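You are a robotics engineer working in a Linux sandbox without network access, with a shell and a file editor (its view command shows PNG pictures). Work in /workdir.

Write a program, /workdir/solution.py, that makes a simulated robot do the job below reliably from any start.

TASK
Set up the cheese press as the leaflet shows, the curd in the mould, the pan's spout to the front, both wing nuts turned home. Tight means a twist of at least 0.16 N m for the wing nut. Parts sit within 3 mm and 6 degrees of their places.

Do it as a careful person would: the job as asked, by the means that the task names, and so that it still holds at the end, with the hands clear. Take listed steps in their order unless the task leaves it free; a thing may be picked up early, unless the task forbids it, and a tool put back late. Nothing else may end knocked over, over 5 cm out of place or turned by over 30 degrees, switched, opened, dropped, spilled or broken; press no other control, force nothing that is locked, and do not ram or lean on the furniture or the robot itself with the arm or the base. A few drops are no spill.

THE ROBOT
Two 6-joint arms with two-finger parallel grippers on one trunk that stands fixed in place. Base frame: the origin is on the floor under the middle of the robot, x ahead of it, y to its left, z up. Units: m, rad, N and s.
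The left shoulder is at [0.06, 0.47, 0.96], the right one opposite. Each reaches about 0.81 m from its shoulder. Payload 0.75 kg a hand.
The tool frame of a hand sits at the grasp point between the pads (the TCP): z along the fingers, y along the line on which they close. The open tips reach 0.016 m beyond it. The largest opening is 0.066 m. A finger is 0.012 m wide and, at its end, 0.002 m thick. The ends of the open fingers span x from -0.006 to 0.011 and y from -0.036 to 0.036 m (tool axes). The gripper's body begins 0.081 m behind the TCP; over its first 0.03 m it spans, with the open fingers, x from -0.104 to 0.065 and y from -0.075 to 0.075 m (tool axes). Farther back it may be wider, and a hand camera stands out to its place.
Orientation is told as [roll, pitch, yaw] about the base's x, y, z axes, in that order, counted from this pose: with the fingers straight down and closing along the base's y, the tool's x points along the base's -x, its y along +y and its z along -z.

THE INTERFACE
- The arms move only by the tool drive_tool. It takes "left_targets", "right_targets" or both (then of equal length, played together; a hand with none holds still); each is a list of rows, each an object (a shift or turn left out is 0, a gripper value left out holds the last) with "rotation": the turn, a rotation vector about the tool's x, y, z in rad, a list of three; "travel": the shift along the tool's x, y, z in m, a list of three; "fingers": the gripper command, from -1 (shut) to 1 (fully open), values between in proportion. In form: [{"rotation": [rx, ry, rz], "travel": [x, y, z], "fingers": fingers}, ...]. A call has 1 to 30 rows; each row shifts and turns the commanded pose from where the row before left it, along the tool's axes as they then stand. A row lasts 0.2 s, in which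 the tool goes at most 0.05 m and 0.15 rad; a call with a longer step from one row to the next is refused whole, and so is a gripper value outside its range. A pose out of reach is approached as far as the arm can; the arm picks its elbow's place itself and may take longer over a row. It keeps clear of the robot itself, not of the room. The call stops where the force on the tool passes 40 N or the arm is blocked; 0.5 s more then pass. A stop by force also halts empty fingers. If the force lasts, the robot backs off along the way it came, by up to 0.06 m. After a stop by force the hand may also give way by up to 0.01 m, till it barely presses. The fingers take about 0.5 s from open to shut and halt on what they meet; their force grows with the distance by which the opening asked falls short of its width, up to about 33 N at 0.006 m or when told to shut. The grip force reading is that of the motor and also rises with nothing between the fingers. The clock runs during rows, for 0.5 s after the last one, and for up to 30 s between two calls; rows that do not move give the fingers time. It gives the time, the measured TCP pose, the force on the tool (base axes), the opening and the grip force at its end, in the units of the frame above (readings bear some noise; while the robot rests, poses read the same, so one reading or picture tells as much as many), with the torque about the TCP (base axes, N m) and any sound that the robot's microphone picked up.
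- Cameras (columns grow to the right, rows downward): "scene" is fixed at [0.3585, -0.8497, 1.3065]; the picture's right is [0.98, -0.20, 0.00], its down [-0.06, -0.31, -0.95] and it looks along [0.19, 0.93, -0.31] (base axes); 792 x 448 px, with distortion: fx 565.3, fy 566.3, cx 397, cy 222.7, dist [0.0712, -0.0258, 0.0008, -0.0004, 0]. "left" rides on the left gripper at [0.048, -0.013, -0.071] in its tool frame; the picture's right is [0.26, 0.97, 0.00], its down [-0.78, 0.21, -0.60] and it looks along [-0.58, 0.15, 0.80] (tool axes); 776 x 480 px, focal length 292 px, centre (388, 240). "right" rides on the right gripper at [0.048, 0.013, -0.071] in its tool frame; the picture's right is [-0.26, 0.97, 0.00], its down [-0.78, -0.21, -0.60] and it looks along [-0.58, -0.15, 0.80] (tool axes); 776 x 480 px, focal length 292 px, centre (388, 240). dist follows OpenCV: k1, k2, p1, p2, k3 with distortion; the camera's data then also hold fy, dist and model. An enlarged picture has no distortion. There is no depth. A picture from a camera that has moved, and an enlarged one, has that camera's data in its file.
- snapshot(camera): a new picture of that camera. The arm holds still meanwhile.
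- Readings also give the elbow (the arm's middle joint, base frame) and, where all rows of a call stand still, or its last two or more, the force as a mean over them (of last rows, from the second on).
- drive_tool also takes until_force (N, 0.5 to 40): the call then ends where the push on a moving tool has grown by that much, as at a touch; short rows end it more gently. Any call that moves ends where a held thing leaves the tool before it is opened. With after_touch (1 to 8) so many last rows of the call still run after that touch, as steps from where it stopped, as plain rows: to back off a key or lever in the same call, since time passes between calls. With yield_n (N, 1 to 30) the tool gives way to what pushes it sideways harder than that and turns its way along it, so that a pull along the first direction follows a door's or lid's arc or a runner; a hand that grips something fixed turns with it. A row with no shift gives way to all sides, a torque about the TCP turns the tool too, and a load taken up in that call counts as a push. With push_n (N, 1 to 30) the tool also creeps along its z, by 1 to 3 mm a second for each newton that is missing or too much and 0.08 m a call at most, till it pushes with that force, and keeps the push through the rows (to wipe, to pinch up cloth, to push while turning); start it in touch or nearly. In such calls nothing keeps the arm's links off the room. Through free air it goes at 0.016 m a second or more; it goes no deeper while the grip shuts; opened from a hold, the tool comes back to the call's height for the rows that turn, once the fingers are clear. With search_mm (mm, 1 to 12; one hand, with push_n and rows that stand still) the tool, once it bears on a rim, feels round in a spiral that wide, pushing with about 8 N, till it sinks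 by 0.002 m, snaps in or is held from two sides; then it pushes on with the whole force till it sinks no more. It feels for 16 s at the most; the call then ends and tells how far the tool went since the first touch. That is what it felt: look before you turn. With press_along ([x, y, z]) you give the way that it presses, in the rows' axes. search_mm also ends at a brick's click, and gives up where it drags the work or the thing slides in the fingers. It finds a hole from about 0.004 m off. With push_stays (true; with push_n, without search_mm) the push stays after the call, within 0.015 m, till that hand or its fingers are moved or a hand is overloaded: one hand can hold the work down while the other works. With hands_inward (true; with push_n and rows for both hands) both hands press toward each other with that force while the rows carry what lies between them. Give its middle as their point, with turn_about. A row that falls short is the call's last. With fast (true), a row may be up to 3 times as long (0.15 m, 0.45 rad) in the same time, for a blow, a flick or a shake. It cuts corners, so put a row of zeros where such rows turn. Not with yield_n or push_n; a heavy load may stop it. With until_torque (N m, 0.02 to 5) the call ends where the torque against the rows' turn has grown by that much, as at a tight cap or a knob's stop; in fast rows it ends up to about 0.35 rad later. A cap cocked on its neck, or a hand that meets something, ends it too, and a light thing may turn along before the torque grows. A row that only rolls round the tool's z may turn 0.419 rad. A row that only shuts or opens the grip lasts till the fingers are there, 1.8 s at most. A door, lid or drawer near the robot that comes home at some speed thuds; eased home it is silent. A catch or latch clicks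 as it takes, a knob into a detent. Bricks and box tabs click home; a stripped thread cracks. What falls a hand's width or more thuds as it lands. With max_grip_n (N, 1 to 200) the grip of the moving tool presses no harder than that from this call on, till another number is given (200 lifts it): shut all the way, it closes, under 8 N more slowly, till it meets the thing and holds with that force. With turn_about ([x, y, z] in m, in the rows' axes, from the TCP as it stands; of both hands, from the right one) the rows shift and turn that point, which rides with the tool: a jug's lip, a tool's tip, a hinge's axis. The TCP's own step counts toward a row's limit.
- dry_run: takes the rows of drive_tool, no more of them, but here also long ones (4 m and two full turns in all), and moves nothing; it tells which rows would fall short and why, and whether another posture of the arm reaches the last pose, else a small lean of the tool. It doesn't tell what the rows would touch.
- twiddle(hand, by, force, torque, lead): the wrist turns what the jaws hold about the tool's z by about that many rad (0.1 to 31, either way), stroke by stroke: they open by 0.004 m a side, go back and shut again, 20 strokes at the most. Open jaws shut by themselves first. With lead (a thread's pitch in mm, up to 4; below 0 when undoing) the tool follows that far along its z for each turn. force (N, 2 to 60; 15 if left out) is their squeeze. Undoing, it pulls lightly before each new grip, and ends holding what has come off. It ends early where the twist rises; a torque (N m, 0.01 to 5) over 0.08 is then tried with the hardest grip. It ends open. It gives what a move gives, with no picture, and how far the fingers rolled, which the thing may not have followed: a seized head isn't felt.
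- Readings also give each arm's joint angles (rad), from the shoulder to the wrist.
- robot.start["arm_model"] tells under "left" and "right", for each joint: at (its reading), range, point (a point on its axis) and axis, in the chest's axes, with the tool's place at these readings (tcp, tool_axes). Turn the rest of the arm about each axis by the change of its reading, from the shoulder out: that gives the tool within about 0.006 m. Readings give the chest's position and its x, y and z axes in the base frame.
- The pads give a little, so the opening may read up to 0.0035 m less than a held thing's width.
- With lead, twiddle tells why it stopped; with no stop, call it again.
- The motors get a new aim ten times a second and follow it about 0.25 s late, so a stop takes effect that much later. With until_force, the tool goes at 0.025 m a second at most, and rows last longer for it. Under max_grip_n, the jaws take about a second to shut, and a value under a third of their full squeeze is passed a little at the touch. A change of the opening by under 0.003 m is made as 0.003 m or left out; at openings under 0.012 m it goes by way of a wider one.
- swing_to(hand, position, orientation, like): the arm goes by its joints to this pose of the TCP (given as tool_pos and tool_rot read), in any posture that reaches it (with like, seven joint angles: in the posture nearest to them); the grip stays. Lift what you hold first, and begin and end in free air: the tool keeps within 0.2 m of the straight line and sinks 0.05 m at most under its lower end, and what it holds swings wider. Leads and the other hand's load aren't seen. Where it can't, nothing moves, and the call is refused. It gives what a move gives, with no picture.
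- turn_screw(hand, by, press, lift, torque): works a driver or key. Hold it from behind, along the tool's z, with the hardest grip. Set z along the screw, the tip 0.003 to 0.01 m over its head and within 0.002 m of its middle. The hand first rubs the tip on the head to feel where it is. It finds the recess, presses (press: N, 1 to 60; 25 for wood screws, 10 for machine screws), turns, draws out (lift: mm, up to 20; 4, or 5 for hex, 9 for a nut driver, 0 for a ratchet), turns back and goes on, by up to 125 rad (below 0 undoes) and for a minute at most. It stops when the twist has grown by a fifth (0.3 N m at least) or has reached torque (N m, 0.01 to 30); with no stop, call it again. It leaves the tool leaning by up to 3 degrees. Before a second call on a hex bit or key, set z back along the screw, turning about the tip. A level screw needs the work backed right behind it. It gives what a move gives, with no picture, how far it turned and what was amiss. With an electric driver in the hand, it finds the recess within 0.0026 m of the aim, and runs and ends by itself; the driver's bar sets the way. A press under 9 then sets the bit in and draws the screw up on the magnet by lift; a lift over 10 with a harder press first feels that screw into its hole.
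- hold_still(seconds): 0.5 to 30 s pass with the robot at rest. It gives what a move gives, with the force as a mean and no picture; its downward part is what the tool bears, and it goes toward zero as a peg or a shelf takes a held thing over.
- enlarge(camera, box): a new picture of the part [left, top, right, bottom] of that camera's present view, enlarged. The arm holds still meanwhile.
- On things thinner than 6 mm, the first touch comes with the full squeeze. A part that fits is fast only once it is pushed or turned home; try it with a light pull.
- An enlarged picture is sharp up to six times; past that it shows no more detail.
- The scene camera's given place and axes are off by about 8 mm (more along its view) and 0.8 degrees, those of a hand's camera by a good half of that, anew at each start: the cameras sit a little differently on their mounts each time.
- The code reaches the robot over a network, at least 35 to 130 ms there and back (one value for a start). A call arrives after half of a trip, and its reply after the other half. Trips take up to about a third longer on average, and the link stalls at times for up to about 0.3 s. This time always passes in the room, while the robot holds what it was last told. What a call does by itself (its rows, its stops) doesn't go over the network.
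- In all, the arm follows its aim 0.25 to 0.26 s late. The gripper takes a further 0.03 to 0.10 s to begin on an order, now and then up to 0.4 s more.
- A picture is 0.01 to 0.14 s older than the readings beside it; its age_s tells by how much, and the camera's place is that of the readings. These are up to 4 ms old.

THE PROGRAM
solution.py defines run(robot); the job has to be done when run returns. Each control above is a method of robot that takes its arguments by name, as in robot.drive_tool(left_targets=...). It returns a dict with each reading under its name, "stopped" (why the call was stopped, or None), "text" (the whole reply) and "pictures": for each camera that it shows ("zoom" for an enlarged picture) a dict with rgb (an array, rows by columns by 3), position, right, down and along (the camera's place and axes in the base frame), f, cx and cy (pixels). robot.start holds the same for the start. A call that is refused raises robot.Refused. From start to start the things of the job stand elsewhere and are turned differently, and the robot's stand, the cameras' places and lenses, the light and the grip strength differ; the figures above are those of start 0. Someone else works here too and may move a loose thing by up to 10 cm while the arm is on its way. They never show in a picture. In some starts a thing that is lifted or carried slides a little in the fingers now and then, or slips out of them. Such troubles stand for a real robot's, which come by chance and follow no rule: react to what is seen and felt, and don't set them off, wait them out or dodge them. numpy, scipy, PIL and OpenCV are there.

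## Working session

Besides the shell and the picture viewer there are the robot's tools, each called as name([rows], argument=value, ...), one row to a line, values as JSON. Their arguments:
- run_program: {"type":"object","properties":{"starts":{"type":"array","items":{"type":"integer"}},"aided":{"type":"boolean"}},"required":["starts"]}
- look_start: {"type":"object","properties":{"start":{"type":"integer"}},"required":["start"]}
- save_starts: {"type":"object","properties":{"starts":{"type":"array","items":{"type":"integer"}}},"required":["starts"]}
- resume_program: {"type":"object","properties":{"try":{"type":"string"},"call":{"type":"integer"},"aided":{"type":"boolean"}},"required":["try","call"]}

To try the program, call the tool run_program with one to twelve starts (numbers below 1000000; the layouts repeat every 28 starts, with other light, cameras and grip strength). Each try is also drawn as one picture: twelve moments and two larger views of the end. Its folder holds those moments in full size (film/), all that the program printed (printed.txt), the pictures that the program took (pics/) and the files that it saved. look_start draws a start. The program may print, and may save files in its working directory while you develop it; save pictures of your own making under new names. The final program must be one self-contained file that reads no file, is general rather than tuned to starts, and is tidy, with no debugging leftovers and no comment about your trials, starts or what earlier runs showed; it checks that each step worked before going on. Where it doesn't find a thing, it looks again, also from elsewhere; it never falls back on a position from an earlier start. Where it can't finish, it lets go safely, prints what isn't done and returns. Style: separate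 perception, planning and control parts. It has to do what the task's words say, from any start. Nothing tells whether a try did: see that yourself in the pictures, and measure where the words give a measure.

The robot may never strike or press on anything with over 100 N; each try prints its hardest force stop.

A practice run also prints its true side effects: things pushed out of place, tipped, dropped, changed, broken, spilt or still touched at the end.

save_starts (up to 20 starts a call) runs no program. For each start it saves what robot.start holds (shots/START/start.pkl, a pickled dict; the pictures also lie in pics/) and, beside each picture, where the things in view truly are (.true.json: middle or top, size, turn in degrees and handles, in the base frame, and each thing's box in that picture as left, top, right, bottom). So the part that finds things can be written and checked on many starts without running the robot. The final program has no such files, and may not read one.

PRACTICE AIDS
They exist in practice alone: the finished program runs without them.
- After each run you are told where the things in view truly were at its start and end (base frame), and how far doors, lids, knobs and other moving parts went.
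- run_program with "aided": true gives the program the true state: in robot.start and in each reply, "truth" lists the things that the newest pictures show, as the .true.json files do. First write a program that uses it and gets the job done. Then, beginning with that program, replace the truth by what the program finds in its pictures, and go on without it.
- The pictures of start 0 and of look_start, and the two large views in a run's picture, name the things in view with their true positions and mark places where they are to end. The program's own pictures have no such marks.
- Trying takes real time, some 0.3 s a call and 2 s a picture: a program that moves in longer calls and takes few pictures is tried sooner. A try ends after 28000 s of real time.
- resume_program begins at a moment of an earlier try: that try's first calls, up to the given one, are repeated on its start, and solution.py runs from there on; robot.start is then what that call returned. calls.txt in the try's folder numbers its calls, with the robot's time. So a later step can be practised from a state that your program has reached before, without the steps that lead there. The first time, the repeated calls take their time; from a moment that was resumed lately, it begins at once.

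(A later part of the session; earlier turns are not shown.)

```bash
cd /workdir && cat src/g_plan.py
```

```text
# ======================================================================================
# PLANNING
# ======================================================================================

CHANCE = np.random.default_rng(0)


class NoWay(Trouble):
    """No plan was found."""


# ---- Room for the hand, and postures that suit the arm ----------------------------------

@dataclass
class Probe:
    """A hand, with points all over it and its load, and the least margin that they have to keep."""
    shape: Shape
    points: np.ndarray
    least: float

    def margins(self, points):
        """The finger tips may come nearest to other things."""
        return np.maximum(np.minimum(0.1 * (FINGER_TIP[2] - points[..., 2]), 8 * MM), self.least)


@functools.lru_cache(64)
def hand_probe(opening):
    shape = hand_shape(opening)
    tips = np.concatenate([blade.skin(4 * MM) for blade in shape.solids[:2]])
    return Probe(shape, np.concatenate([tips[tips[:, 2] > 0], *[blade.skin(10 * MM) for blade in shape.solids[:2]],
                                        *[solid.skin(22 * MM) for solid in shape.solids[2:]]]), 0.2 * MM)


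def travel_probe(opening, load=None):
    """The hand with what it holds, all with one margin."""
    hand = hand_probe(round(opening, 3))
    points = hand.points[::2]
    if load:
        shape = load.thing.kind.shape
        points = np.r_[points, carry(load.pose, shape.skin(max(6 * MM, shape.radius / 8)))]
    return Probe(hand.shape, points, 15 * MM)


def tightness(margin, distance):
    """One where a margin is just kept, more where it is not."""
    return (margin + 3 * MM) / np.maximum(distance + 3 * MM, 1e-5)


class Room:
    """Everything that an arm has to keep clear of."""
    FAR, LIMB_RADIUS, LIMB_MARGIN = 0.06, 0.035, 0.012
    LIMB = np.outer(np.linspace(0, FOREARM, 11), Z)
    ROD_POINTS = np.stack(combinations([-ROD_X, ROD_X], [0], np.arange(ROD_TOP - 3 * MM, 0.04, -0.012)), 1)
    PEDESTAL = Lathe([(0, -100), (110, -100), (110, 60), (0, 60)])

    def __init__(self, world, arms, without=(), more=()):
        self.world = world
        self.solids = [Placed(solid, pose) for shape, pose in [*world.bodies(without), *more] for solid in shape.solids]
        self.solids += [Placed(self.PEDESTAL, shift(arm.shoulder)) for arm in arms]
        self.rods = carry(world.base.pose, self.ROD_POINTS)
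        self.bounds = np.array([(solid.corners.min(0) - self.FAR, solid.corners.max(0) + self.FAR) for solid in self.solids])

    def distance(self, points, floor=True):
        flat = points.reshape(-1, 3)
        x, y, z = flat.T.copy()
        nearest = np.minimum(self.world.room_behind(flat), 0.2)
        if floor:
            nearest = np.minimum(nearest, z - self.world.height)
        involved = ((self.bounds[:, 0] < flat.max(0)) & (self.bounds[:, 1] > flat.min(0))).all(1)
        for index in np.flatnonzero(involved):
            low, high = self.bounds[index]
            near = np.flatnonzero((z < high[2]) & (x > low[0]) & (x < high[0]) & (y > low[1]) & (y < high[1]))
            nearest[near] = np.minimum(nearest[near], self.solids[index].distance(flat[near]))
        return nearest.reshape(points.shape[:-1])

    def crowding(self, arm, postures, probe):
        """For each posture the worst tightness. The thin rods are also held against the whole hand."""
        _, fore, _, tool = link_poses(arm.shoulder, postures)
        distance = self.distance(np.concatenate([carry(fore, self.LIMB), carry(tool, probe.points)], -2))
        limb, hand = np.split(distance, [len(self.LIMB)], -1)
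        rods = carry(invert(tool), self.rods)
        near, gaps = (abs(rods - [0, 0, -0.09]) < 0.14).all(-1), np.ones(rods.shape[:-1])
        gaps[near] = probe.shape.distance(rods[near]) - 4 * MM
        return np.max([tightness(self.LIMB_MARGIN, limb - self.LIMB_RADIUS).max(-1),
                       tightness(probe.margins(probe.points), hand).max(-1), tightness(probe.margins(rods), gaps).max(-1)], 0)


def ramp(value, start, end):
    """Zero at the start, one at the end and infinite beyond."""
    share = (value - start) / (end - start)
    return np.where(share <= 1, np.maximum(share, 0) ** 2, np.inf)


def strain(q):
    """The cost of a posture: the arm is steered best away from its limits and from stretched joints."""
    slack = np.minimum(q - JOINT_RANGE[0], JOINT_RANGE[1] - q).min(-1)
    return (2 * ramp(q[..., 2], 1.1, 0.52) + ramp(q[..., 2], 2.3, 2.7) + ramp(q[..., 4], 0.6, 0.25)
            + ramp(slack, 0.25, 0.06) + 0.5 * ramp(abs(q[..., 3]), 0.8, 2.1) + 0.02 * q[..., 5] ** 2)


def strain_along(postures):
    """The strain of a move through postures, which must not lie on both sides of a joint's gap."""
    return np.where(abs(np.diff(postures, axis=-2)).max((-1, -2)) < 1.2, strain(postures).max(-1), np.inf)


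def cheapest_route(starts, ends, costs, true_cost):
    """A cheap route from the first node to the last, and its cost.

    The costs of the links are estimates; a link's true cost is asked for only when it is on the most promising route.
    The longer the search takes, the more readily it makes do with the best route that it knows.
    """
    usable = np.isfinite(costs)
    last = max(starts.max(), ends.max())
    graph = csr_matrix((costs[usable] + 1e-6, (starts[usable], ends[usable])), shape=(last + 1, last + 1))
    true_cost, best, least = functools.cache(true_cost), None, np.inf
    for rounds in range(1500):
        totals, before = dijkstra(graph, indices=0, return_predecessors=True)
        if least <= totals[last] * (1 + rounds / 400):
            break
        route = [last]
        while route[0]:
            route.insert(0, before[route[0]])
        for link in itertools.pairwise(route):
            graph[link] = true_cost(*link) + 1e-6
        cost = sum(true_cost(*link) for link in itertools.pairwise(route))
        best, least = (route, cost) if cost < least else (best, least)
    return best, least


# ---- Paths ------------------------------------------------------------------------------

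PARKED = np.array([-0.2, -0.8, 1.85, 0, 1.8, 0])


def waypoints(arm, start, goal):
    """Postures that may lie on a way between two others: round each of them, mixtures of both, and drawn in."""
    near = []
    up, back, home = combinations([0, 0.025, 0.06, 0.12, 0.2, 0.28], [0, 0.04, 0.1], [0, 0.06, 0.15])
    bearing, away, rise = combinations(circle(8), [0.06, 0.12, 0.18], [0.02, 0.07] if arm.load else [])
    for end in (start, goal):
        tool = tool_pose(arm.shoulder, end)
        inward = unit((arm.shoulder - place_of(tool)) * [1, 1, 0])
        near.append(arm.posture(shift(np.outer(up, Z) + np.outer(home, inward) - np.outer(back, tool[:3, 2])) @ tool)[1:])
        near.append(arm.posture(shift(turn(Z, bearing)[:, :3, 0] * away[:, None] + np.outer(rise, Z)) @ tool))
        near.append(end + CHANCE.normal([0, -0.3, 0, 0, 0, 0], [0.2, 0.2, 0.25, 0.3, 0.4, 0.5], (40, 6)))
    mixed = start + CHANCE.choice([0, 0.5, 1], (150, 6)) * (goal - start)
    mixed[:, 1:3] += CHANCE.uniform([-0.9, -0.4], [0, 0.5], (150, 2))
    mixed[100:, 3:5] = CHANCE.uniform([-1, 0.5], [1, 1.9], (50, 2))
    drawn_in = [np.r_[end[0], PARKED[1:3], wrist[3:]] for end in (start, goal) for wrist in (end, PARKED)]
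    postures = np.concatenate([*near, mixed, drawn_in, [PARKED * arm.mirror]])
    return postures[np.isfinite(strain(postures))]


def exposure(world, tools, load):
    """The cost of carrying a load high up, or near the counter's edge or beyond it."""
    centres = carry(tools @ load.pose, load.thing.kind.shape.centre)
    margins = (centres[:, :2] - [world.front, world.side]).min(1)
    return 6 * (1 - margins / 0.06).clip(0, 2.5) + 8 * (centres[:, 2] - world.height)


def plan_path(room, arm, goal):
    """Postures through which the arm gets to a goal. Near its ends the path may be as tight as they are.

    Where that can be done, a load is kept low and over the counter, and the lightly held curd upright.
    """
    probe = travel_probe(arm.opening, arm.load)
    nodes = np.concatenate([[arm.q], waypoints(arm, arm.q, goal), [goal]])
    crowding = room.crowding(arm, nodes, probe)
    tips, ends_room = place_of(tool_pose(arm.shoulder, nodes[[0, -1]])), 0.9 / crowding[[0, -1]] - 0.02
    reach = np.array([0.6, 0.6, 0.45, 0.2, 0.2, 0.08])
    lengths = cdist(nodes * reach, nodes * reach)

    def unease(postures, crowding):
        tools = tool_pose(arm.shoulder, postures)
        away = cdist(place_of(tools), tips)
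        wanted, needed = (ends_room + 10 * away).min(1).clip(0.1, 1), (ends_room + 2 * away).min(1).clip(0.1, 0.6)
        costs = 3 * (crowding.clip(0.35, 1.5) - 0.35) + 100 * np.maximum(wanted - 1 / crowding, 0)
        costs[1 / crowding < needed] = np.inf
        if arm.load:
            costs += exposure(room.world, tools, arm.load)
            costs += (arm.load.thing.kind is CURD) * 40 * np.sin(slant(tools @ arm.load.pose)) ** 2
        return costs

    def true_cost(a, b):
        postures = np.linspace(nodes[a], nodes[b], 3 + int(lengths[a, b] / 0.012))[1:-1]
        for sample in (postures[::6], postures):
            costs = unease(sample, room.crowding(arm, sample, probe))
            if np.isinf(costs).any():
                break
        return 0.04 + lengths[a, b] * (1 + costs.mean())

    costs = unease(nodes, crowding)
    costs[[0, -1]] = costs[[0, -1]].clip(0, 2)
    starts, ends = combinations(np.arange(len(nodes) - 1), np.arange(1, len(nodes)))
    estimates = 0.04 + (lengths[starts, ends] + 1e-6) * (1.25 + 0.4 * (costs[starts] + costs[ends]))
    route, _ = cheapest_route(starts, ends, estimates, true_cost)
    if route is None:
        raise NoWay(f"no free way for the {arm.side} arm")
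    return nodes[route[1:]]


def plan_view(room, arms, points, directions, distance):
    """The arm and posture from which an empty hand best sees some points, from about a distance and one of some directions."""
    azimuth, lean, stretch = combinations(circle(24), np.arange(-75, 76, 15) * DEG, [1, 1.3, 1.7])
    hands, sight, options = leaning(azimuth, lean), unit(np.array([-0.3, 0, 1])), []
    for arm in arms:
        eyes = points.mean(0) - carry(hands, sight) * (distance * stretch)[:, None]
        postures = arm.posture(shift(eyes - carry(hands, place_of(arm.mount))) @ hands)
        askew = 1 + (carry(hands, sight) @ unit(np.atleast_2d(directions)).T).min(1)
        costs = strain(postures) + 6 * askew + stretch + 0.1 * norm(postures - arm.q, axis=1)
        options += [(cost, arm, q) for cost, q in zip(costs, postures) if np.isfinite(cost)]
    best, least = None, np.inf
    for cost, arm, q in sorted(options, key=lambda option: option[0]):
        if cost > least:
            break
        eye = place_of(tool_pose(arm.shoulder, q) @ arm.mount)
        cost += 6 * (np.min([solid.entry(eye, points - eye) for solid in room.solids], 0) < 0.97).mean()
        if cost < least and room.crowding(arm, q, travel_probe(FULL_OPENING)) < 0.5:
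            best, least = (arm, q), cost
    if best is None:
        raise NoWay("no place to look from")
    return best


def plan_side_step(room, arm, tool, opening):
    """A free posture beside a tool pose, from which a second picture tells distances; None if there is none."""
    here, *beside = arm.posture(tool @ shift(np.outer([0, -0.05, 0.05, -0.035, 0.035], Y)))
    limit = max(1, 1.1 * room.crowding(arm, here, travel_probe(opening)))
    return next((posture for posture in beside if np.isfinite(strain_along(np.array([here, posture])))
                 and room.crowding(arm, posture, travel_probe(opening)) < limit), None)


# ---- Grips ------------------------------------------------------------------------------

FINGER_PLAY, GENTLE_GRIP = 14 * MM, 5
APPROACH = 45 * MM
LEANS, BACKHANDED = np.arange(-110, 111, 10) * DEG, np.array([-150, -135, -120, 120, 135, 150]) * DEG
STEEP = LEANS[abs(LEANS) < 1.1]


@dataclass
class Grip:
    """The tool's pose in the frame of a thing, how wide the thing is there, and whether the thing is already held so."""
    tool: np.ndarray
    width: float
    cost: float = 0.0
    held: bool = False

    @property
    def opening(self):
        return round(min(self.width + FINGER_PLAY, FULL_OPENING), 3)


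def pinches(x, y, z, width, depth, azimuth=0.0, leans=LEANS, cost=0.0):
    """Grips with level jaws on a point of a thing, the finger tips reaching some depth past it."""
    points = np.stack(np.broadcast_arrays(x, y, z + 0 * leans), 1) * MM
    tools = shift(points) @ leaning(azimuth, leans) @ shift(depth * MM * Z - FINGER_TIP)
    return [Grip(tool, width * MM, cost + 0.2 * lean ** 2) for tool, lean in zip(tools, leans)]


def wall_pinches(radius, z, width, depth, bearings, cost=0.0):
    return [grip for bearing in bearings for side in (-1, 1) for grip in pinches(
        radius * math.cos(bearing), radius * math.sin(bearing), z, width, depth, bearing + side * math.pi / 2, STEEP, cost)]


GRIPS = {
    PAN: wall_pinches(58.2, 6 + 6 * abs(np.sin(STEEP)) + 5 * np.cos(STEEP), 3.6, 5, np.arange(-45, 226, 15) * DEG),
    GRID: wall_pinches(51, 25, 4, 5, [0]) + pinches(51, 0, 24, 20, 7, cost=1) + pinches(51, 0, 24, 20, 7, math.pi, cost=1)
    + wall_pinches(42.9, 5.2 + 5 * abs(np.sin(STEEP)), 4.3, 0, circle(12)[1:], cost=12),
    MOULD: wall_pinches(38, 69, 3.3, 6, [0]),
    CURD: pinches(0, 0, 47, 60, 5),
    FOLLOWER: pinches(0, 0, 22, 18, 5),
    PUSHER: pinches(0, 0, 38, 36, 6) + pinches(0, 0, 57, 12, 3, cost=1) + pinches(0, 0, 28, 36, 6, leans=BACKHANDED),
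    BAR: [grip for x in (-30, 0, 30) for grip in pinches(x, 0, 14, 36, 6, cost=abs(x) / 40)],
    SPRING: pinches(0, 0, 20, 17.4, 5) + pinches(0, 0, 30, 17.4, 5, cost=0.2),
    WASHER: pinches(0, 0, 3, 28, 4) + pinches(0, 0, 0.7 + 5 * abs(np.sin(LEANS)) + 7 * np.cos(LEANS), 28, 7, cost=2),
    NUT: pinches(0, 0, 18.5, 46, 4, math.pi / 2) + pinches(0, 0, 18.5, 46, 2, math.pi / 2, cost=1)
    + pinches(0, 0, 18.5, 46, 4, math.pi / 2, BACKHANDED)
    + [Grip(invert(ON_ITS_SIDE) @ grip.tool, grip.width, 4) for grip in pinches(0, -7, 5, 14, 1, leans=STEEP)],
}


@functools.cache
def symmetries(kind):
    turns = turn(Z, circle(round(2 * math.pi / kind.period) if kind.period else 24))
    flipped = shift(kind.shape.centre) @ UPSIDE_DOWN @ shift(-kind.shape.centre)
    return np.concatenate([turns, turns @ flipped]) if kind.reversible else turns


@functools.cache
def grips_for(kind):
    """The grips in which the open hand stays out of the thing itself, and the camera far enough off to see past it."""
    eyes = place_of(np.array([*CAMERA_MOUNT.values()]))
    return [grip for grip in GRIPS[kind] if kind.shape.distance(carry(grip.tool, eyes)).min() > 30 * MM
            and kind.shape.distance(carry(grip.tool, hand_probe(grip.opening).points)).min() > -0.5 * MM]


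# ---- Carrying a thing to its place, if need be by way of the counter and the other hand ----

@dataclass(eq=False)
class Spot:
    """Where a thing is taken or let go, how far it travels up from there, and the cost of using the place.

    A spot with a giver lies in the air: there that arm hands the thing to the other.
    """
    pose: np.ndarray
    rise: float = 0.03
    cost: float = 0.0
    final: bool = False
    giver: "Arm" = None


@dataclass
class Visit:
    """A hand at a spot, with its grip as seen in the spot's frame."""
    arm: "Arm"
    spot: Spot
    grip: Grip
    cost: float


def visit_tools(spot, tools, steps=1):
    """The poses of a visit: the empty hand moves along its fingers, the loaded one straight up or down."""
    shares = np.linspace(0, 1, steps + 1)[:, None]
    tools = tools[..., None, :, :]
    return np.concatenate([tools @ shift(-APPROACH * shares[:0:-1] * Z), shift(spot.rise * shares * Z) @ tools], -3)


def visit_strain(arm, spot, tools, floor):
    """The strain of visits; it ignores all obstacles but the floor. At a meeting each hand keeps to its end of the bar."""
    costs = np.full(tools.shape[:-2], np.inf)
    likely = (abs(tools[..., 2, 1]) < 0.4) & (tools[..., 2, 2] < 0.4)
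    likely &= norm(place_of(tools) - WRIST_TO_TCP * tools[..., :3, 2] - arm.shoulder, axis=-1) < 0.6
    likely[likely] = carry(tools[likely], HAND_CORNERS)[..., 2].min(-1) > floor
    if spot.giver:
        outward = spot.pose[:3, 0] * np.sign(spot.pose[1, 0] * arm.shoulder[1])
        likely &= (place_of(tools) - place_of(spot.pose)) @ outward > 0.022
        gaps = ((carry(tools[likely], HAND_CORNERS) - place_of(spot.pose)) @ outward).min(-1)
        likely[likely] = gaps > (-0.005 if arm is spot.giver else 0.028)
    if likely.any():
        costs[likely] = strain_along(arm.posture(visit_tools(spot, tools[likely])))
    return costs


def best_visit(room, arm, spot, kind, grip):
    """The best of the alike grips that a thing's symmetry offers at a spot, or None.

    A hold cannot be chosen any more, so it may do with less room, and its finger tips may touch down first.
    """
    variants = symmetries(kind) @ grip.tool
    costs = visit_strain(arm, spot, spot.pose @ variants, room.world.height)
    for missed in room.world.missed_grips:
        gaps = difference(missed, spot.pose @ variants)
        costs += 3 * (norm(gaps[:, :3], axis=1) < 0.012) * (norm(gaps[:, 3:], axis=1) < 25 * DEG)
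    steps, best = 2 + int(spot.rise / 0.025), None
    pose, limit = (shift(2.5 * MM * Z) @ spot.pose, 1.5) if grip.held else (spot.pose, 1.0)
    for index in np.argsort(costs)[:np.isfinite(costs).sum()]:
        if best and best.cost < costs[index] + 0.7:
            break
        postures = arm.posture(visit_tools(spot, pose @ variants[index], steps))
        crowding = room.crowding(arm, postures[:steps + 1], hand_probe(grip.opening)).max()
        if crowding < limit:
            crowding = max(crowding, room.crowding(arm, postures[steps:], hand_probe(grip.width)).max())
        cost = costs[index] + 2 * ramp(crowding, 0.4, limit)
        if cost < (best.cost if best else np.inf):
            best = Visit(arm, spot, Grip(variants[index], grip.width), cost)
    return best


def starting_spots(thing, rise):
    """Where a thing lies, and poses a little turned from that, into which the closing jaws would push it."""
    kind, spots = thing.kind, [Spot(thing.pose, rise)]
    axes = {BAR: 12 * thing.pose[:3, 0], NUT: 12 * thing.pose[:3, 2], GRID: 22 * Z, PUSHER: 20 * Z, SPRING: 20 * Z}
    if kind in axes:
        pivot = shift(carry(thing.pose @ GRIPS[kind][len(LEANS) // 2].tool, FINGER_TIP - 5 * MM * Z))
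        spots += [Spot(pivot @ turn(axes[kind], way * DEG) @ invert(pivot) @ thing.pose, rise, 2) for way in (-1, 1)]
    return spots


def stagings(world, thing, keep_out=(), rests=None):
    """Free and level places on and between the boards where a thing can be put down, most of them where both arms get."""
    kind, spots = thing.kind, []
    others = Room(world, [], [thing, *world.all(BOARD)], keep_out)
    skin = CHANCE.permutation(kind.shape.skin(kind.shape.radius / 5))[:60]
    farthest = np.max([board.corners[:, :2].max(0) for board in world.all(BOARD)], 0)
    for rest in rests or kind.rests:
        count = 8000 if kind.shape.radius > 0.05 else 2500
        poses = turn(Z, CHANCE.uniform(0, 2 * math.pi, count)) @ rest @ shift(-kind.shape.centre)
        poses[:, 0, 3] += world.front + CHANCE.uniform(0.02, CHANCE.choice([0.2, 0.42], count))
        poses[:, 1, 3] += CHANCE.normal(0, CHANCE.choice([0.1, 0.4], count))
        centres = carry(poses, kind.shape.centre)
        stand = centres[:, None] + (carry(poses, skin) - centres[:, None]) * (0.4 if kind is BAR else 1)
        stand += 6 * MM * unit((stand - centres[:, None]) * [1, 1, 0])
        grounds = world.ground(stand.reshape(-1, 3)).reshape(count, -1)
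        poses[:, 2, 3] += grounds[:, 0] - carry(poses[0], kind.shape.corners)[:, 2].min()
        margins = (stand[..., :2] - [world.front, world.side]).min((1, 2))
        chosen = (np.ptp(grounds, axis=1) < MM) & (margins > 0.012) & (centres[:, :2] < farthest).all(1)
        poses, margins = poses[chosen], margins[chosen]
        points = carry(poses, skin)
        level = world.ground(points.reshape(-1, 3)).reshape(len(poses), -1).max(1) < points[..., 2].min(1) + MM
        costs = ramp(others.distance(points, floor=False).min(1), 0.04, 0.012) + ramp(margins, 0.06, 0.012)
        costs += 2 * (rest is ON_ITS_SIDE and not kind.period)
        usable = level & np.isfinite(costs)
        spots += [Spot(pose, cost=cost) for pose, cost in zip(poses[usable], costs[usable])][:500]
    return [spots[index] for index in CHANCE.permutation(len(spots))]


def meeting_places(world, arms, thing):
    """Where else a thing can go from hand to hand: the long bar in the air, a small thing on top of the seated bar."""
    if thing.kind is not BAR:
        along, yaw = combinations([-0.05, -0.027, 0.027, 0.05], circle(12)[:6 if thing.kind.period else 1])
        poses = world.base.pose @ shift(np.outer(along, X) + BAR_TOP * Z) @ turn(Z, yaw)
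        return [Spot(pose, cost=3) for pose in poses if any(part.kind is BAR for part in world.press)]
    ahead, aside, up, yaw = combinations([-0.08, -0.02, 0.04, 0.08, 0.13], [-0.12, -0.06, 0, 0.06, 0.12],
                                         [0.07, 0.14, 0.22, 0.29], np.array([70, 90, 110]) * DEG)
    poses = shift(np.stack([world.front + ahead, aside, world.height + up], 1)) @ turn(Z, yaw)
    gaps = Room(world, arms, [thing]).distance(carry(poses, thing.kind.shape.skin(0.012))).min(1)
    costs = 1 + 3 * up + ramp(gaps, 0.05, 0.025) + 15 * (ahead < 0)
    return [Spot(pose, cost=cost, giver=arm) for pose, cost in zip(poses, costs) if np.isfinite(cost) for arm in arms]


LEG_COST = 4.0


def plan_transfer(world, arms, thing, goals, rise=0.03):
    """The visits in which a thing is taken and put down, in turn, until it is at one of the goals.

    If an arm already holds the thing, the first visit is the one in which it is put down.
    """
    room, kind = Room(world, arms, [thing]), thing.kind
    holder = next((arm for arm in arms if arm.load), None)
    grips = grips_for(kind) + ([Grip(invert(holder.load.pose), holder.load.width, np.inf, True)] if holder else [])
    variants = symmetries(kind) @ np.array([grip.tool for grip in grips])[:, None]
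    hands = list(itertools.product(arms, grips))
    fees, sides = LEG_COST + np.array([grip.cost for _, grip in hands]), np.arange(len(hands)) // len(grips)

    starts = [] if holder else starting_spots(thing, rise)

    def solve(stops):
        """The nodes are the outset, the spots, the hands with each grip, and the end."""
        spots = [None, *starts, *stops]
        first_hand, end = len(spots), len(spots) + len(hands)
        visit = functools.cache(lambda spot, hand: best_visit(
            room, hands[hand - first_hand][0], spots[spot], kind, hands[hand - first_hand][1]))
        strains = np.array([np.concatenate([visit_strain(arm, spot, spot.pose @ variants, world.height).min(1)
                                            for arm in arms]) for spot in spots[1:]]) + 0.3
        spot_costs, finals = np.array([spot.cost for spot in spots[1:]]), np.array([spot.final for spot in spots[1:]])
        givers = np.array([arms.index(spot.giver) if spot.giver else -1 for spot in spots[1:]])
        at, by = np.nonzero(np.isfinite(strains))
        no_taking, no_putting = finals[at] | (givers[at] == sides[by]), (at < len(starts)) | (givers[at] == 1 - sides[by])
        links = [(1 + at, first_hand + by, np.where(no_taking, np.inf, strains[at, by] + fees[by])),
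                 (first_hand + by, 1 + at, np.where(no_putting, np.inf, strains[at, by] + spot_costs[at])),
                 *[([1 + index], [end], [0]) for index in np.flatnonzero(finals)],
                 *[([0], [1 + index], [spot.cost]) for index, spot in enumerate(starts)]]
        if holder:
            links.append(([0], [first_hand + (arms.index(holder) + 1) * len(grips) - 1], [0]))

        def true_cost(a, b):
            if a == 0 or b == end:
                return spots[b].cost if b < first_hand else 0
            found = visit(min(a, b), max(a, b))
            return found.cost + (fees[b - first_hand] if a < b else spots[b].cost) if found else np.inf

        route, cost = cheapest_route(*joined(links), true_cost)
        return route and [visit(*sorted(link)) for link in itertools.pairwise(route[1:-1])], cost

    visits, cost = solve(goals)
    if cost > (1 if holder else 2) * LEG_COST + 3:
        spots, meetings = stagings(world, thing), meeting_places(world, arms, thing)
        visits, cost = solve(goals + meetings + spots[:len(spots) * 8 // max(8, len(grips))])
        if not visits:
            visits, cost = solve(goals + meetings + spots)
    if not visits:
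        raise NoWay(f"no way to bring the {kind.name} to its place")
    return visits


def plan_sightings(room, arm, tool, points, pitches):
    """Two postures round a tool pose from which the camera sees some points past the fingers and their load."""
    bearing, away, up, pitch = combinations(circle(12), [0.025, 0.05, 0.09, 0.16], [0.005, 0.03, 0.07], pitches)
    offsets = turn(Z, bearing)[:, :3, 0] * away[:, None] + np.outer(up, Z)
    postures = np.r_[[arm.posture(tool)], arm.posture(shift(offsets) @ tool @ turn(Y, pitch))]
    postures = postures[np.isfinite(strain(postures)) & (abs(postures - postures[0]).max(1) < 1)]
    crowding = room.crowding(arm, postures, travel_probe(arm.opening, arm.load))
    costs, sights = strain(postures) + 2 * ramp(crowding, 0.45, max(0.9, 1.01 * crowding[0])), []
    places = tool_pose(arm.shoulder, postures)
    costs += exposure(room.world, places, arm.load) / 3
    for index, place in enumerate(places):
        view = blank_view(place @ arm.mount)
        hiding = [(fingers_shape(arm.opening), place), (arm.load.thing.kind.shape, place @ arm.load.pose)]
        costs[index] += 8 * norm(place_of(place) - place_of(tool)) - 6 * math.sqrt(view.shows(points, hiding).mean())
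        sights.append(unit(points.mean(0) - view.eye))
    first = costs.argmin()
    second = (costs - 4 * norm(np.array(sights) - sights[first], axis=1).clip(0, 0.45)).argmin()
    return sorted(postures[[first, second]], key=lambda posture: norm(posture - arm.q))
```

```bash
cd /workdir && cat t116.py; cat src/z_job.py
```

```text
exec(open('dev.py').read())
R=Replay('035_start37',523); W=R.world
for a in R.arms: a.reading=PARKED*a.mirror
th=min(W.all(NUT),key=lambda t:norm(t.centre[:2]-[.55,.06])); print(th.centre,th.pose[:3,:3]); print('base',place_of(W.base.pose),heading(W.base.pose)/DEG)
print('in base frame',carry(invert(W.base.pose),th.centre))
room=Room(W,R.arms,[th])
for spot in starting_spots(th,.03):
  for arm in R.arms:
    for g in grips_for(NUT):
        var=symmetries(NUT)@g.tool; c=visit_strain(arm,spot,spot.pose@var,W.height)
        for i in np.flatnonzero(np.isfinite(c)):
            q=arm.posture(visit_tools(spot,spot.pose@var[i],3)); T=spot.pose@var[i]
            print(arm.side,g.width,'dir',T[:3,2],'strain %.1f'%c[i],'crowd',room.crowding(arm,q[:4],hand_probe(g.opening)),room.crowding(arm,q[3:],hand_probe(g.width)))


# ======================================================================================
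# THE JOB
# ======================================================================================

def run(robot):
    worker = Worker(robot)
    tasks = [("find the parts", worker.get_to_know),
             ("find the front of the base", worker.find_front),
             ("slide the base within reach", worker.place_base),
             *[(f"fit the {step.kind.name}", worker.fit, step) for step in STEPS],
             *[("turn a wing nut home", worker.turn_home, step) for step in STEPS if step.kind is NUT]]
    try:
        while tasks:
            worker.persist(*tasks[0][1:])
            tasks.pop(0)
    except Exception as reason:
        print(f"Given up, because {reason}. Not done: {', '.join(task[0] for task in tasks)}.")
    else:
        print("The press is set up and both wing nuts are tight.")
    worker.withdraw()
```

```bash
cd /workdir && cat src/n_skills.py
```

```text
# ---- Skills -----------------------------------------------------------------------------

class Lost(Trouble):
    """A thing is not where it was thought to be."""

    def __init__(self, thing):
        super().__init__(f"the {thing.kind.name} was lost from sight")
        self.thing = thing


class Worker:
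    """Both arms and what they know."""

    LOOKOUTS = np.array([[0.29, 0.34, 0.75, 0.74, 1.63, 1.43], [0.7, -0.11, 1.35, 0.41, 1.23, 2.07],
                         [-0.31, 0.15, 1.0, 0.23, 1.41, 2.77], [-0.34, -0.53, 1.69, 0.67, 1.55, 1.22],
                         [0.75, -0.15, 1.2, 0, 1.95, 0], [1.14, -0.03, 1.29, -0.7, 1.4, -2.69],
                         [0.77, 0.13, 1.08, -0.45, 1.31, -2.56], [0.22, 0.3, 0.82, -0.93, 1.91, -2.85]])

    def __init__(self, robot):
        self.arms = [Arm(robot, "right"), Arm(robot, "left")]
        self.world, self.lost = None, []

    # Getting about

    def other(self, arm):
        return self.arms[1 - self.arms.index(arm)]

    def room(self, arm=None):
        """What is in the way of an arm: the other arm and all things but its own load."""
        others = [self.other(arm)] if arm else [holder for holder in self.arms if holder.load]
        return Room(self.world, self.arms, [arm.load.thing] if arm and arm.load else [],
                    [body for other in others for body in other.bodies])

    def go(self, arm, goal):
        if np.isnan(goal).any():
            raise Trouble(f"the {arm.side} arm does not reach there")
        if abs(arm.q - goal).max() > 0.03:
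            arm.go(plan_path(self.room(arm), arm, goal))

    def park(self, arm):
        self.go(arm, PARKED * arm.mirror)

    def travel(self, arm, goal, opening=None):
        """Clears the other arm away and goes to a posture, with the fingers as narrow as may be."""
        if not self.other(arm).load:
            self.park(self.other(arm))
        if opening and opening < arm.opening - 3 * MM:
            if self.room(arm).crowding(arm, arm.q, travel_probe(opening)) > 1:
                self.park(arm)
            arm.open(opening)
        self.go(arm, goal)
        if opening and opening > arm.opening + 3 * MM:
            arm.open(opening)

    def look_at(self, points, direction, distance):
        arm, posture = plan_view(self.room(), self.arms, points, direction, distance)
        self.travel(arm, posture, FULL_OPENING)
        return arm.close_up(points)

    # Finding things

    def look_round(self):
        """Pictures of the whole workplace from high above it."""
        shots = []
        for arm in self.arms:
            for posture in self.LOOKOUTS * arm.mirror:
                if self.world and self.world.backdrop is not None:
                    self.travel(arm, posture, FULL_OPENING)
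                else:
                    arm.go([posture])
                shots.append(arm.snapshot())
            arm.go([PARKED * arm.mirror])
        return shots

    def look_over(self, point):
        """Pictures of the surroundings of a point from three sides."""
        ring = [*point[:2], self.world.height + 0.04] + 0.1 * turn(Z, circle(8))[:, :3, 0]
        return [self.look_at(ring, np.array(direction), 0.24) for direction in ([-0.6, 0, 1], [0, -0.5, 1], [0, 0.5, 1])]

    def find(self, world, kind, survey, *bounds):
        """A thing of a kind that a world lacks, or None; a doubtful find gets a close look."""
        for thing, support in search(world, survey, kind, *bounds):
            if support < SURE and world.backdrop is not None:
                with contextlib.suppress(NoWay):
                    shots = [self.look_at(thing.corners, np.array([-0.4, side, 1]), 0.14) for side in (-0.4, 0.4)]
                    thing.pose, support = fit_pose(shots, *thing.body, doubt(5, 2, 5, 10), narrowing(8), others=world.bodies())
            if support > SEEN + 0.05:
                return Thing(kind, levelled(thing.pose) if kind in (BASE, BOARD) else thing.pose)
        return None

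    def add(self, kind, survey):
        """Adds one more thing to the world; if need be it looks round again."""
        world = self.world
        thing = self.find(world, kind, survey) or self.find(world, kind, Survey(self.look_round(), world.height))
        if not thing:
            raise Trouble(f"no {kind.name} to be seen")
        world.things.append(thing)

    def get_to_know(self):
        """Calibrates the arms and finds all things."""
        for arm in self.arms:
            arm.swing(np.r_[arm.q[0], arm.q[1] - 0.3, arm.q[2:4], 1.9, arm.q[5]])
        shots = self.look_round()
        for arm in self.arms:
            calibrate_camera(arm, [shot for shot in shots if shot.arm is arm])
        height = calibrate_joints(self.arms, shots)
        self.world, survey = World(height), Survey(shots, height)
        for kind in (BOARD, BOARD, BASE):
            self.add(kind, survey)
        self.world.chart_fixtures(survey)
        self.world.chart_counter(survey)
        for kind in (GRID, FOLLOWER, PAN, CURD, BAR, MOULD, NUT, NUT, PUSHER, WASHER, WASHER, SPRING, SPRING):
            self.add(kind, survey)
        self.world.chart_counter(survey)

    def find_again(self, thing):
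        """Looks for a loose thing near its last place, then everywhere; for the tall press only from high above."""
        world = self.world
        if thing.kind is BASE:
            if search_press(world, Survey(self.look_round(), world.height)):
                return
        else:
            for near in (thing.centre, None):
                shots = self.look_round() if near is None else self.look_over(near)
                found = self.find(world.without(thing), thing.kind, Survey(shots, world.height), near, ALL_FLOORS)
                if found:
                    thing.pose = found.pose
                    return
        raise Trouble(f"the {thing.kind.name} is nowhere to be seen")

    def find_front(self):
        """Turns the base's frame so that its lettered side is toward -y."""
        base, scores = self.world.base, {}
        for side in sorted((-1, 1), key=lambda side: side * base.pose[0, 1]):
            face = carry(base.pose, [(x, side * 0.081, 0.014) for x in np.linspace(-0.1, 0.1, 9)])
            with contextlib.suppress(NoWay):
                shot = self.look_at(np.r_[face, face + 0.03 * Z], side * base.pose[:3, 1] + 0.8 * Z, 0.2)
                if not measure_press(self.world, [shot], doubt(4, 1, 0, 2), 8):
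                    raise Lost(base)
                scores[side] = lettering(shot, base, side)
                if not 2.5 < scores[side] < 8:
                    break
        if not scores:
            raise NoWay("no place to look at the base from")
        side = max(scores, key=scores.get)
        if (side > 0) == (scores[side] > 2.5):
            base.pose = base.pose @ turn(Z, math.pi)

    # Taking and putting down

    def sight(self, arm, thing, spread, reach, earlier=()):
        """Measures a thing before the hand; a seated part goes with the whole press."""
        shots = [*earlier, arm.close_up(thing.corners, 1.6)]
        if thing in self.world.stack:
            if not measure_press(self.world, shots, doubt(1.5, 0.7, 0, 0.8), min(reach, 5)):
                raise Lost(self.world.base)
        elif not measure_thing(self.world, shots, thing, spread, reach, SURE if thing.kind is WASHER else SEEN):
            raise Lost(thing)

    def side_view(self, arm, thing, tool, opening):
        """A picture of a thing from beside a tool pose, if the hand gets there."""
        posture = plan_side_step(self.room(arm), arm, tool, opening)
        if posture is not None:
            with contextlib.suppress(NoWay):
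                self.travel(arm, posture, opening)
                return [arm.close_up(thing.corners, 1.6)]
        return []

    def grasp(self, thing, visit):
        """Grips a thing, unless it lies so differently that the plan has to be made anew.

        Finger tips that graze the ground stick to it, so they are lined up a little higher. If they
        then catch on what the thing lies on, they go up a little.
        """
        arm, grip, planned = visit.arm, visit.grip, thing.corners
        squared = HOME if visit.spot.giver else invert(thing.pose) @ visit.spot.pose

        def tool(back=0.0):
            return thing.pose @ squared @ grip.tool @ shift(-back * Z)

        earlier = self.side_view(arm, thing, tool(APPROACH), grip.opening) if thing.kind is SPRING else []
        self.travel(arm, arm.posture(tool(APPROACH)), grip.opening)
        self.sight(arm, thing, doubt(4, 1.5, 4, 8), 10, earlier)
        if norm(thing.corners - planned, axis=1).max() > 0.012:
            return False
        arm.glide(tool(0.018))
        self.sight(arm, thing, doubt(1, 0.7, 2, 3), 3)
        grazing = Room(self.world, [], [thing]).distance(carry(tool(), hand_probe(grip.opening).points)).min() < 2 * MM
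        arm.settle(shift(grazing * 2.5 * MM * Z) @ tool(), 1.2 * MM)
        for lift in np.arange(3 * grazing) * 1.5 * MM:
            if arm.is_shut:
                arm.open(grip.opening)
            arm.glide(shift(lift * Z) @ tool())
            arm.shut(GENTLE_GRIP, rest=5)
            if arm.opening < grip.width + 5 * MM:
                break
        if thing.kind is CURD:
            arm.shut(GENTLE_GRIP, rest=5)
        elif not arm.is_shut or arm.grips(grip.width):
            arm.shut()
        if not arm.grips(grip.width):
            self.world.missed_grips.append(tool())
            self.let_go(arm, grip.opening)
            raise Lost(thing)
        turned, unturned = [shift(-carry(held, place_of(grip.tool))[1] * Y) @ held
                            for held in invert(arm.tool) @ thing.pose @ np.array([squared, HOME])]
        arm.load = Load(thing, turned, grip.width, *[] if np.allclose(squared, HOME) else [unturned, 1])
        return True

    def take(self, thing, visit):
        arm = visit.arm
        if self.grasp(thing, visit):
            giver = self.other(arm)
            if giver.load:
                self.let_go(giver, giver.load.width + FINGER_PLAY)
                self.park(giver)
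            arm.glide(shift(visit.spot.rise * Z) @ arm.tool)
            self.check_load(arm)

    def check_load(self, arm, shot=None):
        """Measures how the held thing sits in the fingers; a spring can only be felt."""
        load, thing = arm.load, arm.load.thing
        thing.pose = arm.tool @ load.pose
        if not arm.grips(load.width):
            raise Lost(thing)
        around = [part.body for part in self.world.stack if part is not thing]
        if thing.kind is not SPRING and not measure_load((shot or arm.close_up(thing.corners)).behind(*around), load):
            raise Lost(thing)
        thing.pose = arm.tool @ load.pose

    def let_go(self, arm, opening):
        arm.open(opening)
        arm.glide(arm.tool @ shift(-APPROACH * Z))

    def put_down(self, visit):
        arm, load = visit.arm, visit.arm.load
        thing, pose = load.thing, visit.spot.pose @ visit.grip.tool @ load.pose
        self.travel(arm, arm.posture(shift(visit.spot.rise * Z) @ pose @ invert(load.pose)))
        if thing not in self.lost:
            self.check_load(arm)
        arm.settle(shift(6 * MM * Z) @ pose @ invert(load.pose), 1.5 * MM)
        arm.glide(shift(-0.5 * MM * Z) @ pose @ invert(load.pose), 0.03)
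        thing.pose = pose
        self.let_go(arm, visit.grip.opening)
        self.sight(arm, thing, doubt(3, 1, 4, 6), 8)

    def hand_over(self, giving, taking):
        giver, load = giving.arm, giving.arm.load
        giver.load = Load(load.thing, invert(giving.grip.tool), load.width)
        self.travel(giver, giver.posture(giving.spot.pose @ giving.grip.tool))
        self.check_load(giver)
        self.take(load.thing, taking)

    def bring(self, thing, goals, rise=0.03):
        """Takes a thing, by way of other places if need be; returns the visit that puts it at a goal."""
        for _ in range(12):
            sunk = 0.5 * MM - Room(self.world, [], [thing]).distance(thing.corners).min()
            thing.pose = shift(np.clip(sunk, 0, 3 * MM) * Z) @ thing.pose
            try:
                visits = plan_transfer(self.world, self.arms, thing, goals, rise)
            except NoWay:
                for arm in self.arms:
                    if arm.load:
                        self.shed(arm)
                raise
            if not visits[0].arm.load:
                self.take(thing, visits[0])
            elif visits[0].spot in goals:
                return visits[0]
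            elif visits[0].spot.giver:
                self.hand_over(*visits[:2])
            else:
                self.put_down(visits[0])
                rise = 0.03
        raise Trouble(f"the {thing.kind.name} could not be taken")

    def set_aside(self, thing, keep_out=()):
        spots = stagings(self.world, thing, keep_out)
        self.put_down(self.bring(thing, [Spot(spot.pose, cost=spot.cost, final=True) for spot in spots[:300]]))

    def shed(self, arm):
        """Lays down a thing that is held too crookedly for any plan, and lets it tip into a pose of its own."""
        thing, held = arm.load.thing, shift(-place_of(arm.load.pose)) @ arm.load.pose
        spots = stagings(self.world, thing, rests=[*leaning(0, np.arange(-30, 61, 30) * DEG) @ held])
        goals = [Spot(shift(2 * MM * Z) @ spot.pose, cost=spot.cost, final=True) for spot in spots[:400]]
        self.put_down(plan_transfer(self.world, self.arms, thing, goals)[0])
        raise Lost(thing)

    # Moving the base

    def drag(self, pull):
        arm, world = pull.arm, self.world
        self.travel(arm, arm.posture(world.base.pose @ pull.grip @ shift(-APPROACH * Z)), ROD_OPENING)
        if not measure_press(world, [arm.snapshot()], doubt(4, 1, 0, 2), 8):
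            raise Lost(world.base)
        arm.settle(world.base.pose @ pull.grip, 1.5 * MM)
        arm.shut()
        start = arm.tool
        arm.glide(shift(pull.travel + DRAG_LAG * unit(pull.travel)) @ start, 0.04)
        arm.relax()
        world.move_press(dragged(world.base.pose, pull.rod, (place_of(arm.tool) - place_of(start))[None] * [1, 1, 0])[0, -1])
        self.let_go(arm, ROD_OPENING)
        if not measure_press(world, [arm.snapshot()], doubt(4, 1, 0, 5), 14):
            raise Lost(world.base)

    def place_base(self):
        """Clears the way and slides the base to where the arms can work on it."""
        world = self.world
        for _ in range(3):
            goal = plan_workplace(world, self.arms)
            if misplacement(world.base.pose, goal) < 0.012:
                return
            way = swept_by_base(world.base.pose, goal)
            for thing in world.things:
                if thing.kind not in (BASE, BOARD) and min(Placed(*body).distance(thing.corners).min() for body in way) < 0:
                    self.set_aside(thing, way)
            for _ in range(12):
                if misplacement(world.base.pose, goal) < 0.012:
                    return
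                pull = plan_pull(world, self.arms, goal)
                if not pull:
                    break
                self.drag(pull)

    # Seating a part

    def look_into_press(self, *parts):
        """Measures the press and some of its parts from above."""
        world = self.world
        top = (parts or world.stack[-1:])[0].corners * [1, 1, 0] + max(other.corners[:, 2].max() for other in world.press[1:]) * Z
        shot = self.look_at(np.r_[top, carry(world.base.pose, PLINTH.corners * [0.7, 0.7, 0] + 0.028 * Z)], Z, 0.24)
        if not measure_press(world, [shot], doubt(2, 0.7, 0, 1), 8):
            raise Lost(world.base)
        for part in parts:
            measure_thing(world, [shot], part, doubt(2.5, 0, 0, 0), 7, FAINT)
        return shot

    def slide(self, part, move, overshoot=0 * Z):
        """Tries to move a seated part on its seat with one grip."""
        base = self.world.base
        goal = invert(base.pose) @ move @ part.pose
        with contextlib.suppress(NoWay, Lost):
            visit, *others = plan_transfer(self.world, self.arms, part, [Spot(base.pose @ goal, 0, final=True)], 0)
            if len(others) == 1 and self.grasp(part, visit):
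                arm, part.pose = visit.arm, base.pose @ goal
                arm.glide(shift(overshoot) @ part.pose @ invert(arm.load.pose), 0.02)
                arm.settle(part.pose @ invert(arm.load.pose))
                self.let_go(arm, visit.grip.opening)

    def align(self, step):
        """Sees to it that a seated part is in the middle of the press, with its spout or tab as on the leaflet."""
        world, part = self.world, self.world.seated[step]
        for _ in range(4):
            shot = self.look_into_press(part, *world.press[3:4])
            if not measure_thing(world, [shot], part, doubt(1, 0, 0, 3), 4, FAINT):
                break
            if part.kind is PAN:
                part.pose = best_heading([shot], *part.body, circle(240), world.hiding([shot], [part]))
            seat = world.base.pose @ step.seat
            off = difference(seat, part.pose) * [1, 1, 0, 0, 0, part.kind.period > 0]
            if norm(off[:2]) < 2 * MM and abs(off[5]) < 3.5 * DEG:
                return
            if abs(off[5]) > 30 * DEG:
                break
            self.slide(part, seat @ invert(seat @ nudge(off)))
        del world.seated[step]
        raise Trouble(f"the {step.kind.name} does not sit right")

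    def centre_curd(self):
        """Pushes the curd to the middle with the mould, which has a little play."""
        world = self.world
        curd, mould = world.part(CURD), world.part(MOULD)
        for _ in range(3):
            self.look_into_press(mould, curd)
            places = np.array([place_of(part.pose) for part in (world.base, mould, curd)]) * [1, 1, 0]
            if cdist(places, places).max() < 2.4 * MM:
                return
            off = places[2] - places[:2]
            self.slide(mould, shift(places[0] - places[1]), -6 * MM * unit(off.sum(0)) * (norm(off, axis=1).max() > 1.5 * MM))
            curd.pose = shift(-0.6 * off[0]) @ curd.pose

    def fit(self, step):
        world, seat = self.world, step.place(self.world)
        for attempt in itertools.count():
            if step in world.seated:
                break
            if attempt == 4:
                raise Trouble(f"the {step.kind.name} keeps sliding in the fingers")
            thing = min((thing for thing in world.all(step.kind) if thing not in world.press),
                        key=lambda thing: norm(thing.centre - place_of(seat)) - any(
                            arm.load and arm.load.thing is thing for arm in self.arms))
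            above = place_of(seat)[2] + (step.entry + 16 - step.height) * MM - thing.corners[:, 2].min()
            on_guide = norm((thing.centre - carry(seat, step.kind.shape.centre))[:2]) < 0.02
            rise = 0.03 if not on_guide else 0 if step.kind is BAR else max(0.03, above)
            Insertion(self, step, self.bring(thing, step.goals(seat), rise)).run()
        if step.kind in (PAN, GRID, PUSHER):
            self.align(step)
        elif step.kind is CURD:
            self.centre_curd()

    def turn_home(self, step):
        Turning(self, step).run()

    # Mishaps

    def recover(self):
        """Gets the hands free and finds what was lost."""
        for arm in self.arms:
            thing = arm.load and arm.load.thing
            if thing and not arm.grips(arm.load.width):
                self.lost += [thing] * (thing not in self.lost)
                thing.pose = arm.tool @ arm.load.pose
                arm.open(arm.load.width + FINGER_PLAY)
            elif arm.is_shut and (not thing or thing in self.world.stack):
                arm.open(arm.opening + FINGER_PLAY if thing else FULL_OPENING)
            elif thing and self.lost:
                self.set_aside(thing)
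        while self.lost:
            self.find_again(self.lost[-1])
            self.lost.pop()

    def persist(self, task, *arguments):
        """Does a task; after a mishap it sorts things out and tries again, as long as there is hope."""
        patience = 16
        while True:
            try:
                self.recover()
                return task(*arguments)
            except Trouble as trouble:
                if isinstance(trouble, Lost) and trouble.thing not in self.lost:
                    self.lost.append(trouble.thing)
                patience -= 2 if isinstance(trouble, (Lost, Stopped)) else 4
                if patience <= 0:
                    raise

    def withdraw(self):
        """Lays down what is still held and draws both arms back."""
        self.lost = []
        for arm in self.arms:
            with contextlib.suppress(Trouble):
                self.recover()
                if arm.load:
                    self.persist(self.set_aside, arm.load.thing)
        for arm in self.arms:
            with contextlib.suppress(Trouble):
                if self.world and self.world.backdrop is not None:
                    self.park(arm)
```

```bash
cd /workdir && cat src/p_turning.py
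```

```text
class Turning:
    """Turns a nut on its rod with a leaning hand, which grips it by the hub or by the wing tips, whichever is at hand."""

    LOW = 0.222
    SNUG, TIGHT = 0.14, 0.3

    def __init__(self, worker, step):
        self.worker, self.world, self.step = worker, worker.world, step
        self.nut, self.strokes = worker.world.seated[step], None

    @property
    def height(self):
        return difference(self.world.base.pose, self.nut.pose)[2]

    def plan(self, wings=None):
        arms = self.worker.arms
        return plan_strokes(Room(self.world, arms, [self.nut]), arms, self.step.place(self.world), wings)

    def watch(self):
        if not measure_nut(self.world, self.strokes.arm.close_up(self.nut.corners, 1.8), self.nut):
            raise Lost(self.world.base)

    def reach(self, strokes):
        """Puts an open hand round the nut."""
        self.leave()
        self.strokes, arm = strokes, strokes.arm

        def tool():
            return stroke_tools(place_of(self.nut.pose) + WING_HEIGHT * Z, strokes.middle - 15 * DEG, strokes.lean)

        self.worker.travel(arm, arm.posture(tool() @ shift(-APPROACH * Z)), STROKE_OPENING)
        self.watch()
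        arm.glide(tool())
        self.watch()
        self.face()

    def leave(self):
        if self.strokes:
            self.worker.let_go(self.strokes.arm, STROKE_OPENING)

    def swing(self, point, bearing, speed, **options):
        """Takes the hand round the rod to a bearing."""
        arm = self.strokes.arm
        now = bearing + wrap(heading(arm.tool, 1) - math.pi / 2 - bearing)
        tools = stroke_tools(point, np.linspace(now, bearing, 12)[1:], self.strokes.lean)
        arm.follow([arm.posture(tools)], speed, **options)

    def face(self):
        """Goes to where the next stroke begins, and measures the nut."""
        self.swing(*self.strokes.grip(self.nut.pose)[:2], 0.2, rest=1)
        self.watch()

    def stroke(self, most, likely, speed, torque):
        """Turns the nut clockwise until it resists with a torque; returns how far it went, and how far it should have."""
        arm, nut, before = self.strokes.arm, self.nut, heading(self.nut.pose)
        point, first, width = self.strokes.grip(nut.pose)
        sweep = min(most, max(first - self.strokes.last, 15 * DEG))
        arm.settle(stroke_tools(point, first, self.strokes.lean), 1.2 * MM)
        arm.shut()
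        if not arm.grips(width):
            raise Trouble("the nut was not gripped")
        start = heading(arm.tool, 1)
        with contextlib.suppress(Stopped):
            self.swing(point, first - sweep, speed, rest=2, until_torque=torque)
        turned = min(wrap(start - heading(arm.tool, 1)), likely)
        nut.pose = nut.pose @ turn(Z, -turned) @ shift(-PITCH * turned / (2 * math.pi) * Z)
        arm.open(STROKE_OPENING)
        arm.anchor()
        self.face()
        return wrap(before - heading(nut.pose)), sweep

    def run_down(self):
        """Turns the nut until it resists low on the rod."""
        for _ in range(45):
            turned, sweep = self.stroke(math.pi, math.pi, 0.06, self.SNUG)
            if turned < sweep - 10 * DEG and self.height < self.LOW:
                return
        raise Trouble("the nut does not run down")

    def by_wings(self):
        return self.strokes.grip(self.nut.pose)[2] > NUT_HUB

    def tighten(self):
        """Whether the nut withstands two hard twists in a row.

        The strokes are too short for the wing tips to slip off; round the hub the fingers slip until one meets a wing.
        """
        if not self.by_wings():
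            with contextlib.suppress(NoWay):
                self.reach(self.plan(heading(self.nut.pose)))
        firm = 0
        for _ in range(8):
            turned, _ = self.stroke((9 if self.by_wings() else 45) * DEG, 5 * DEG, 0.03, self.TIGHT)
            firm = firm + 1 if abs(turned) < 4 * DEG else 0
            if firm == 2:
                return True
        return False

    def run(self):
        self.worker.look_into_press()
        off = (place_of(self.step.place(self.world)) - place_of(self.nut.pose)) * [1, 1, 0]
        self.nut.pose = shift(off) @ self.nut.pose
        for _ in range(4):
            self.reach(self.plan())
            self.run_down()
            if self.tighten():
                return self.leave()
        raise Trouble("the nut does not get tight")
```

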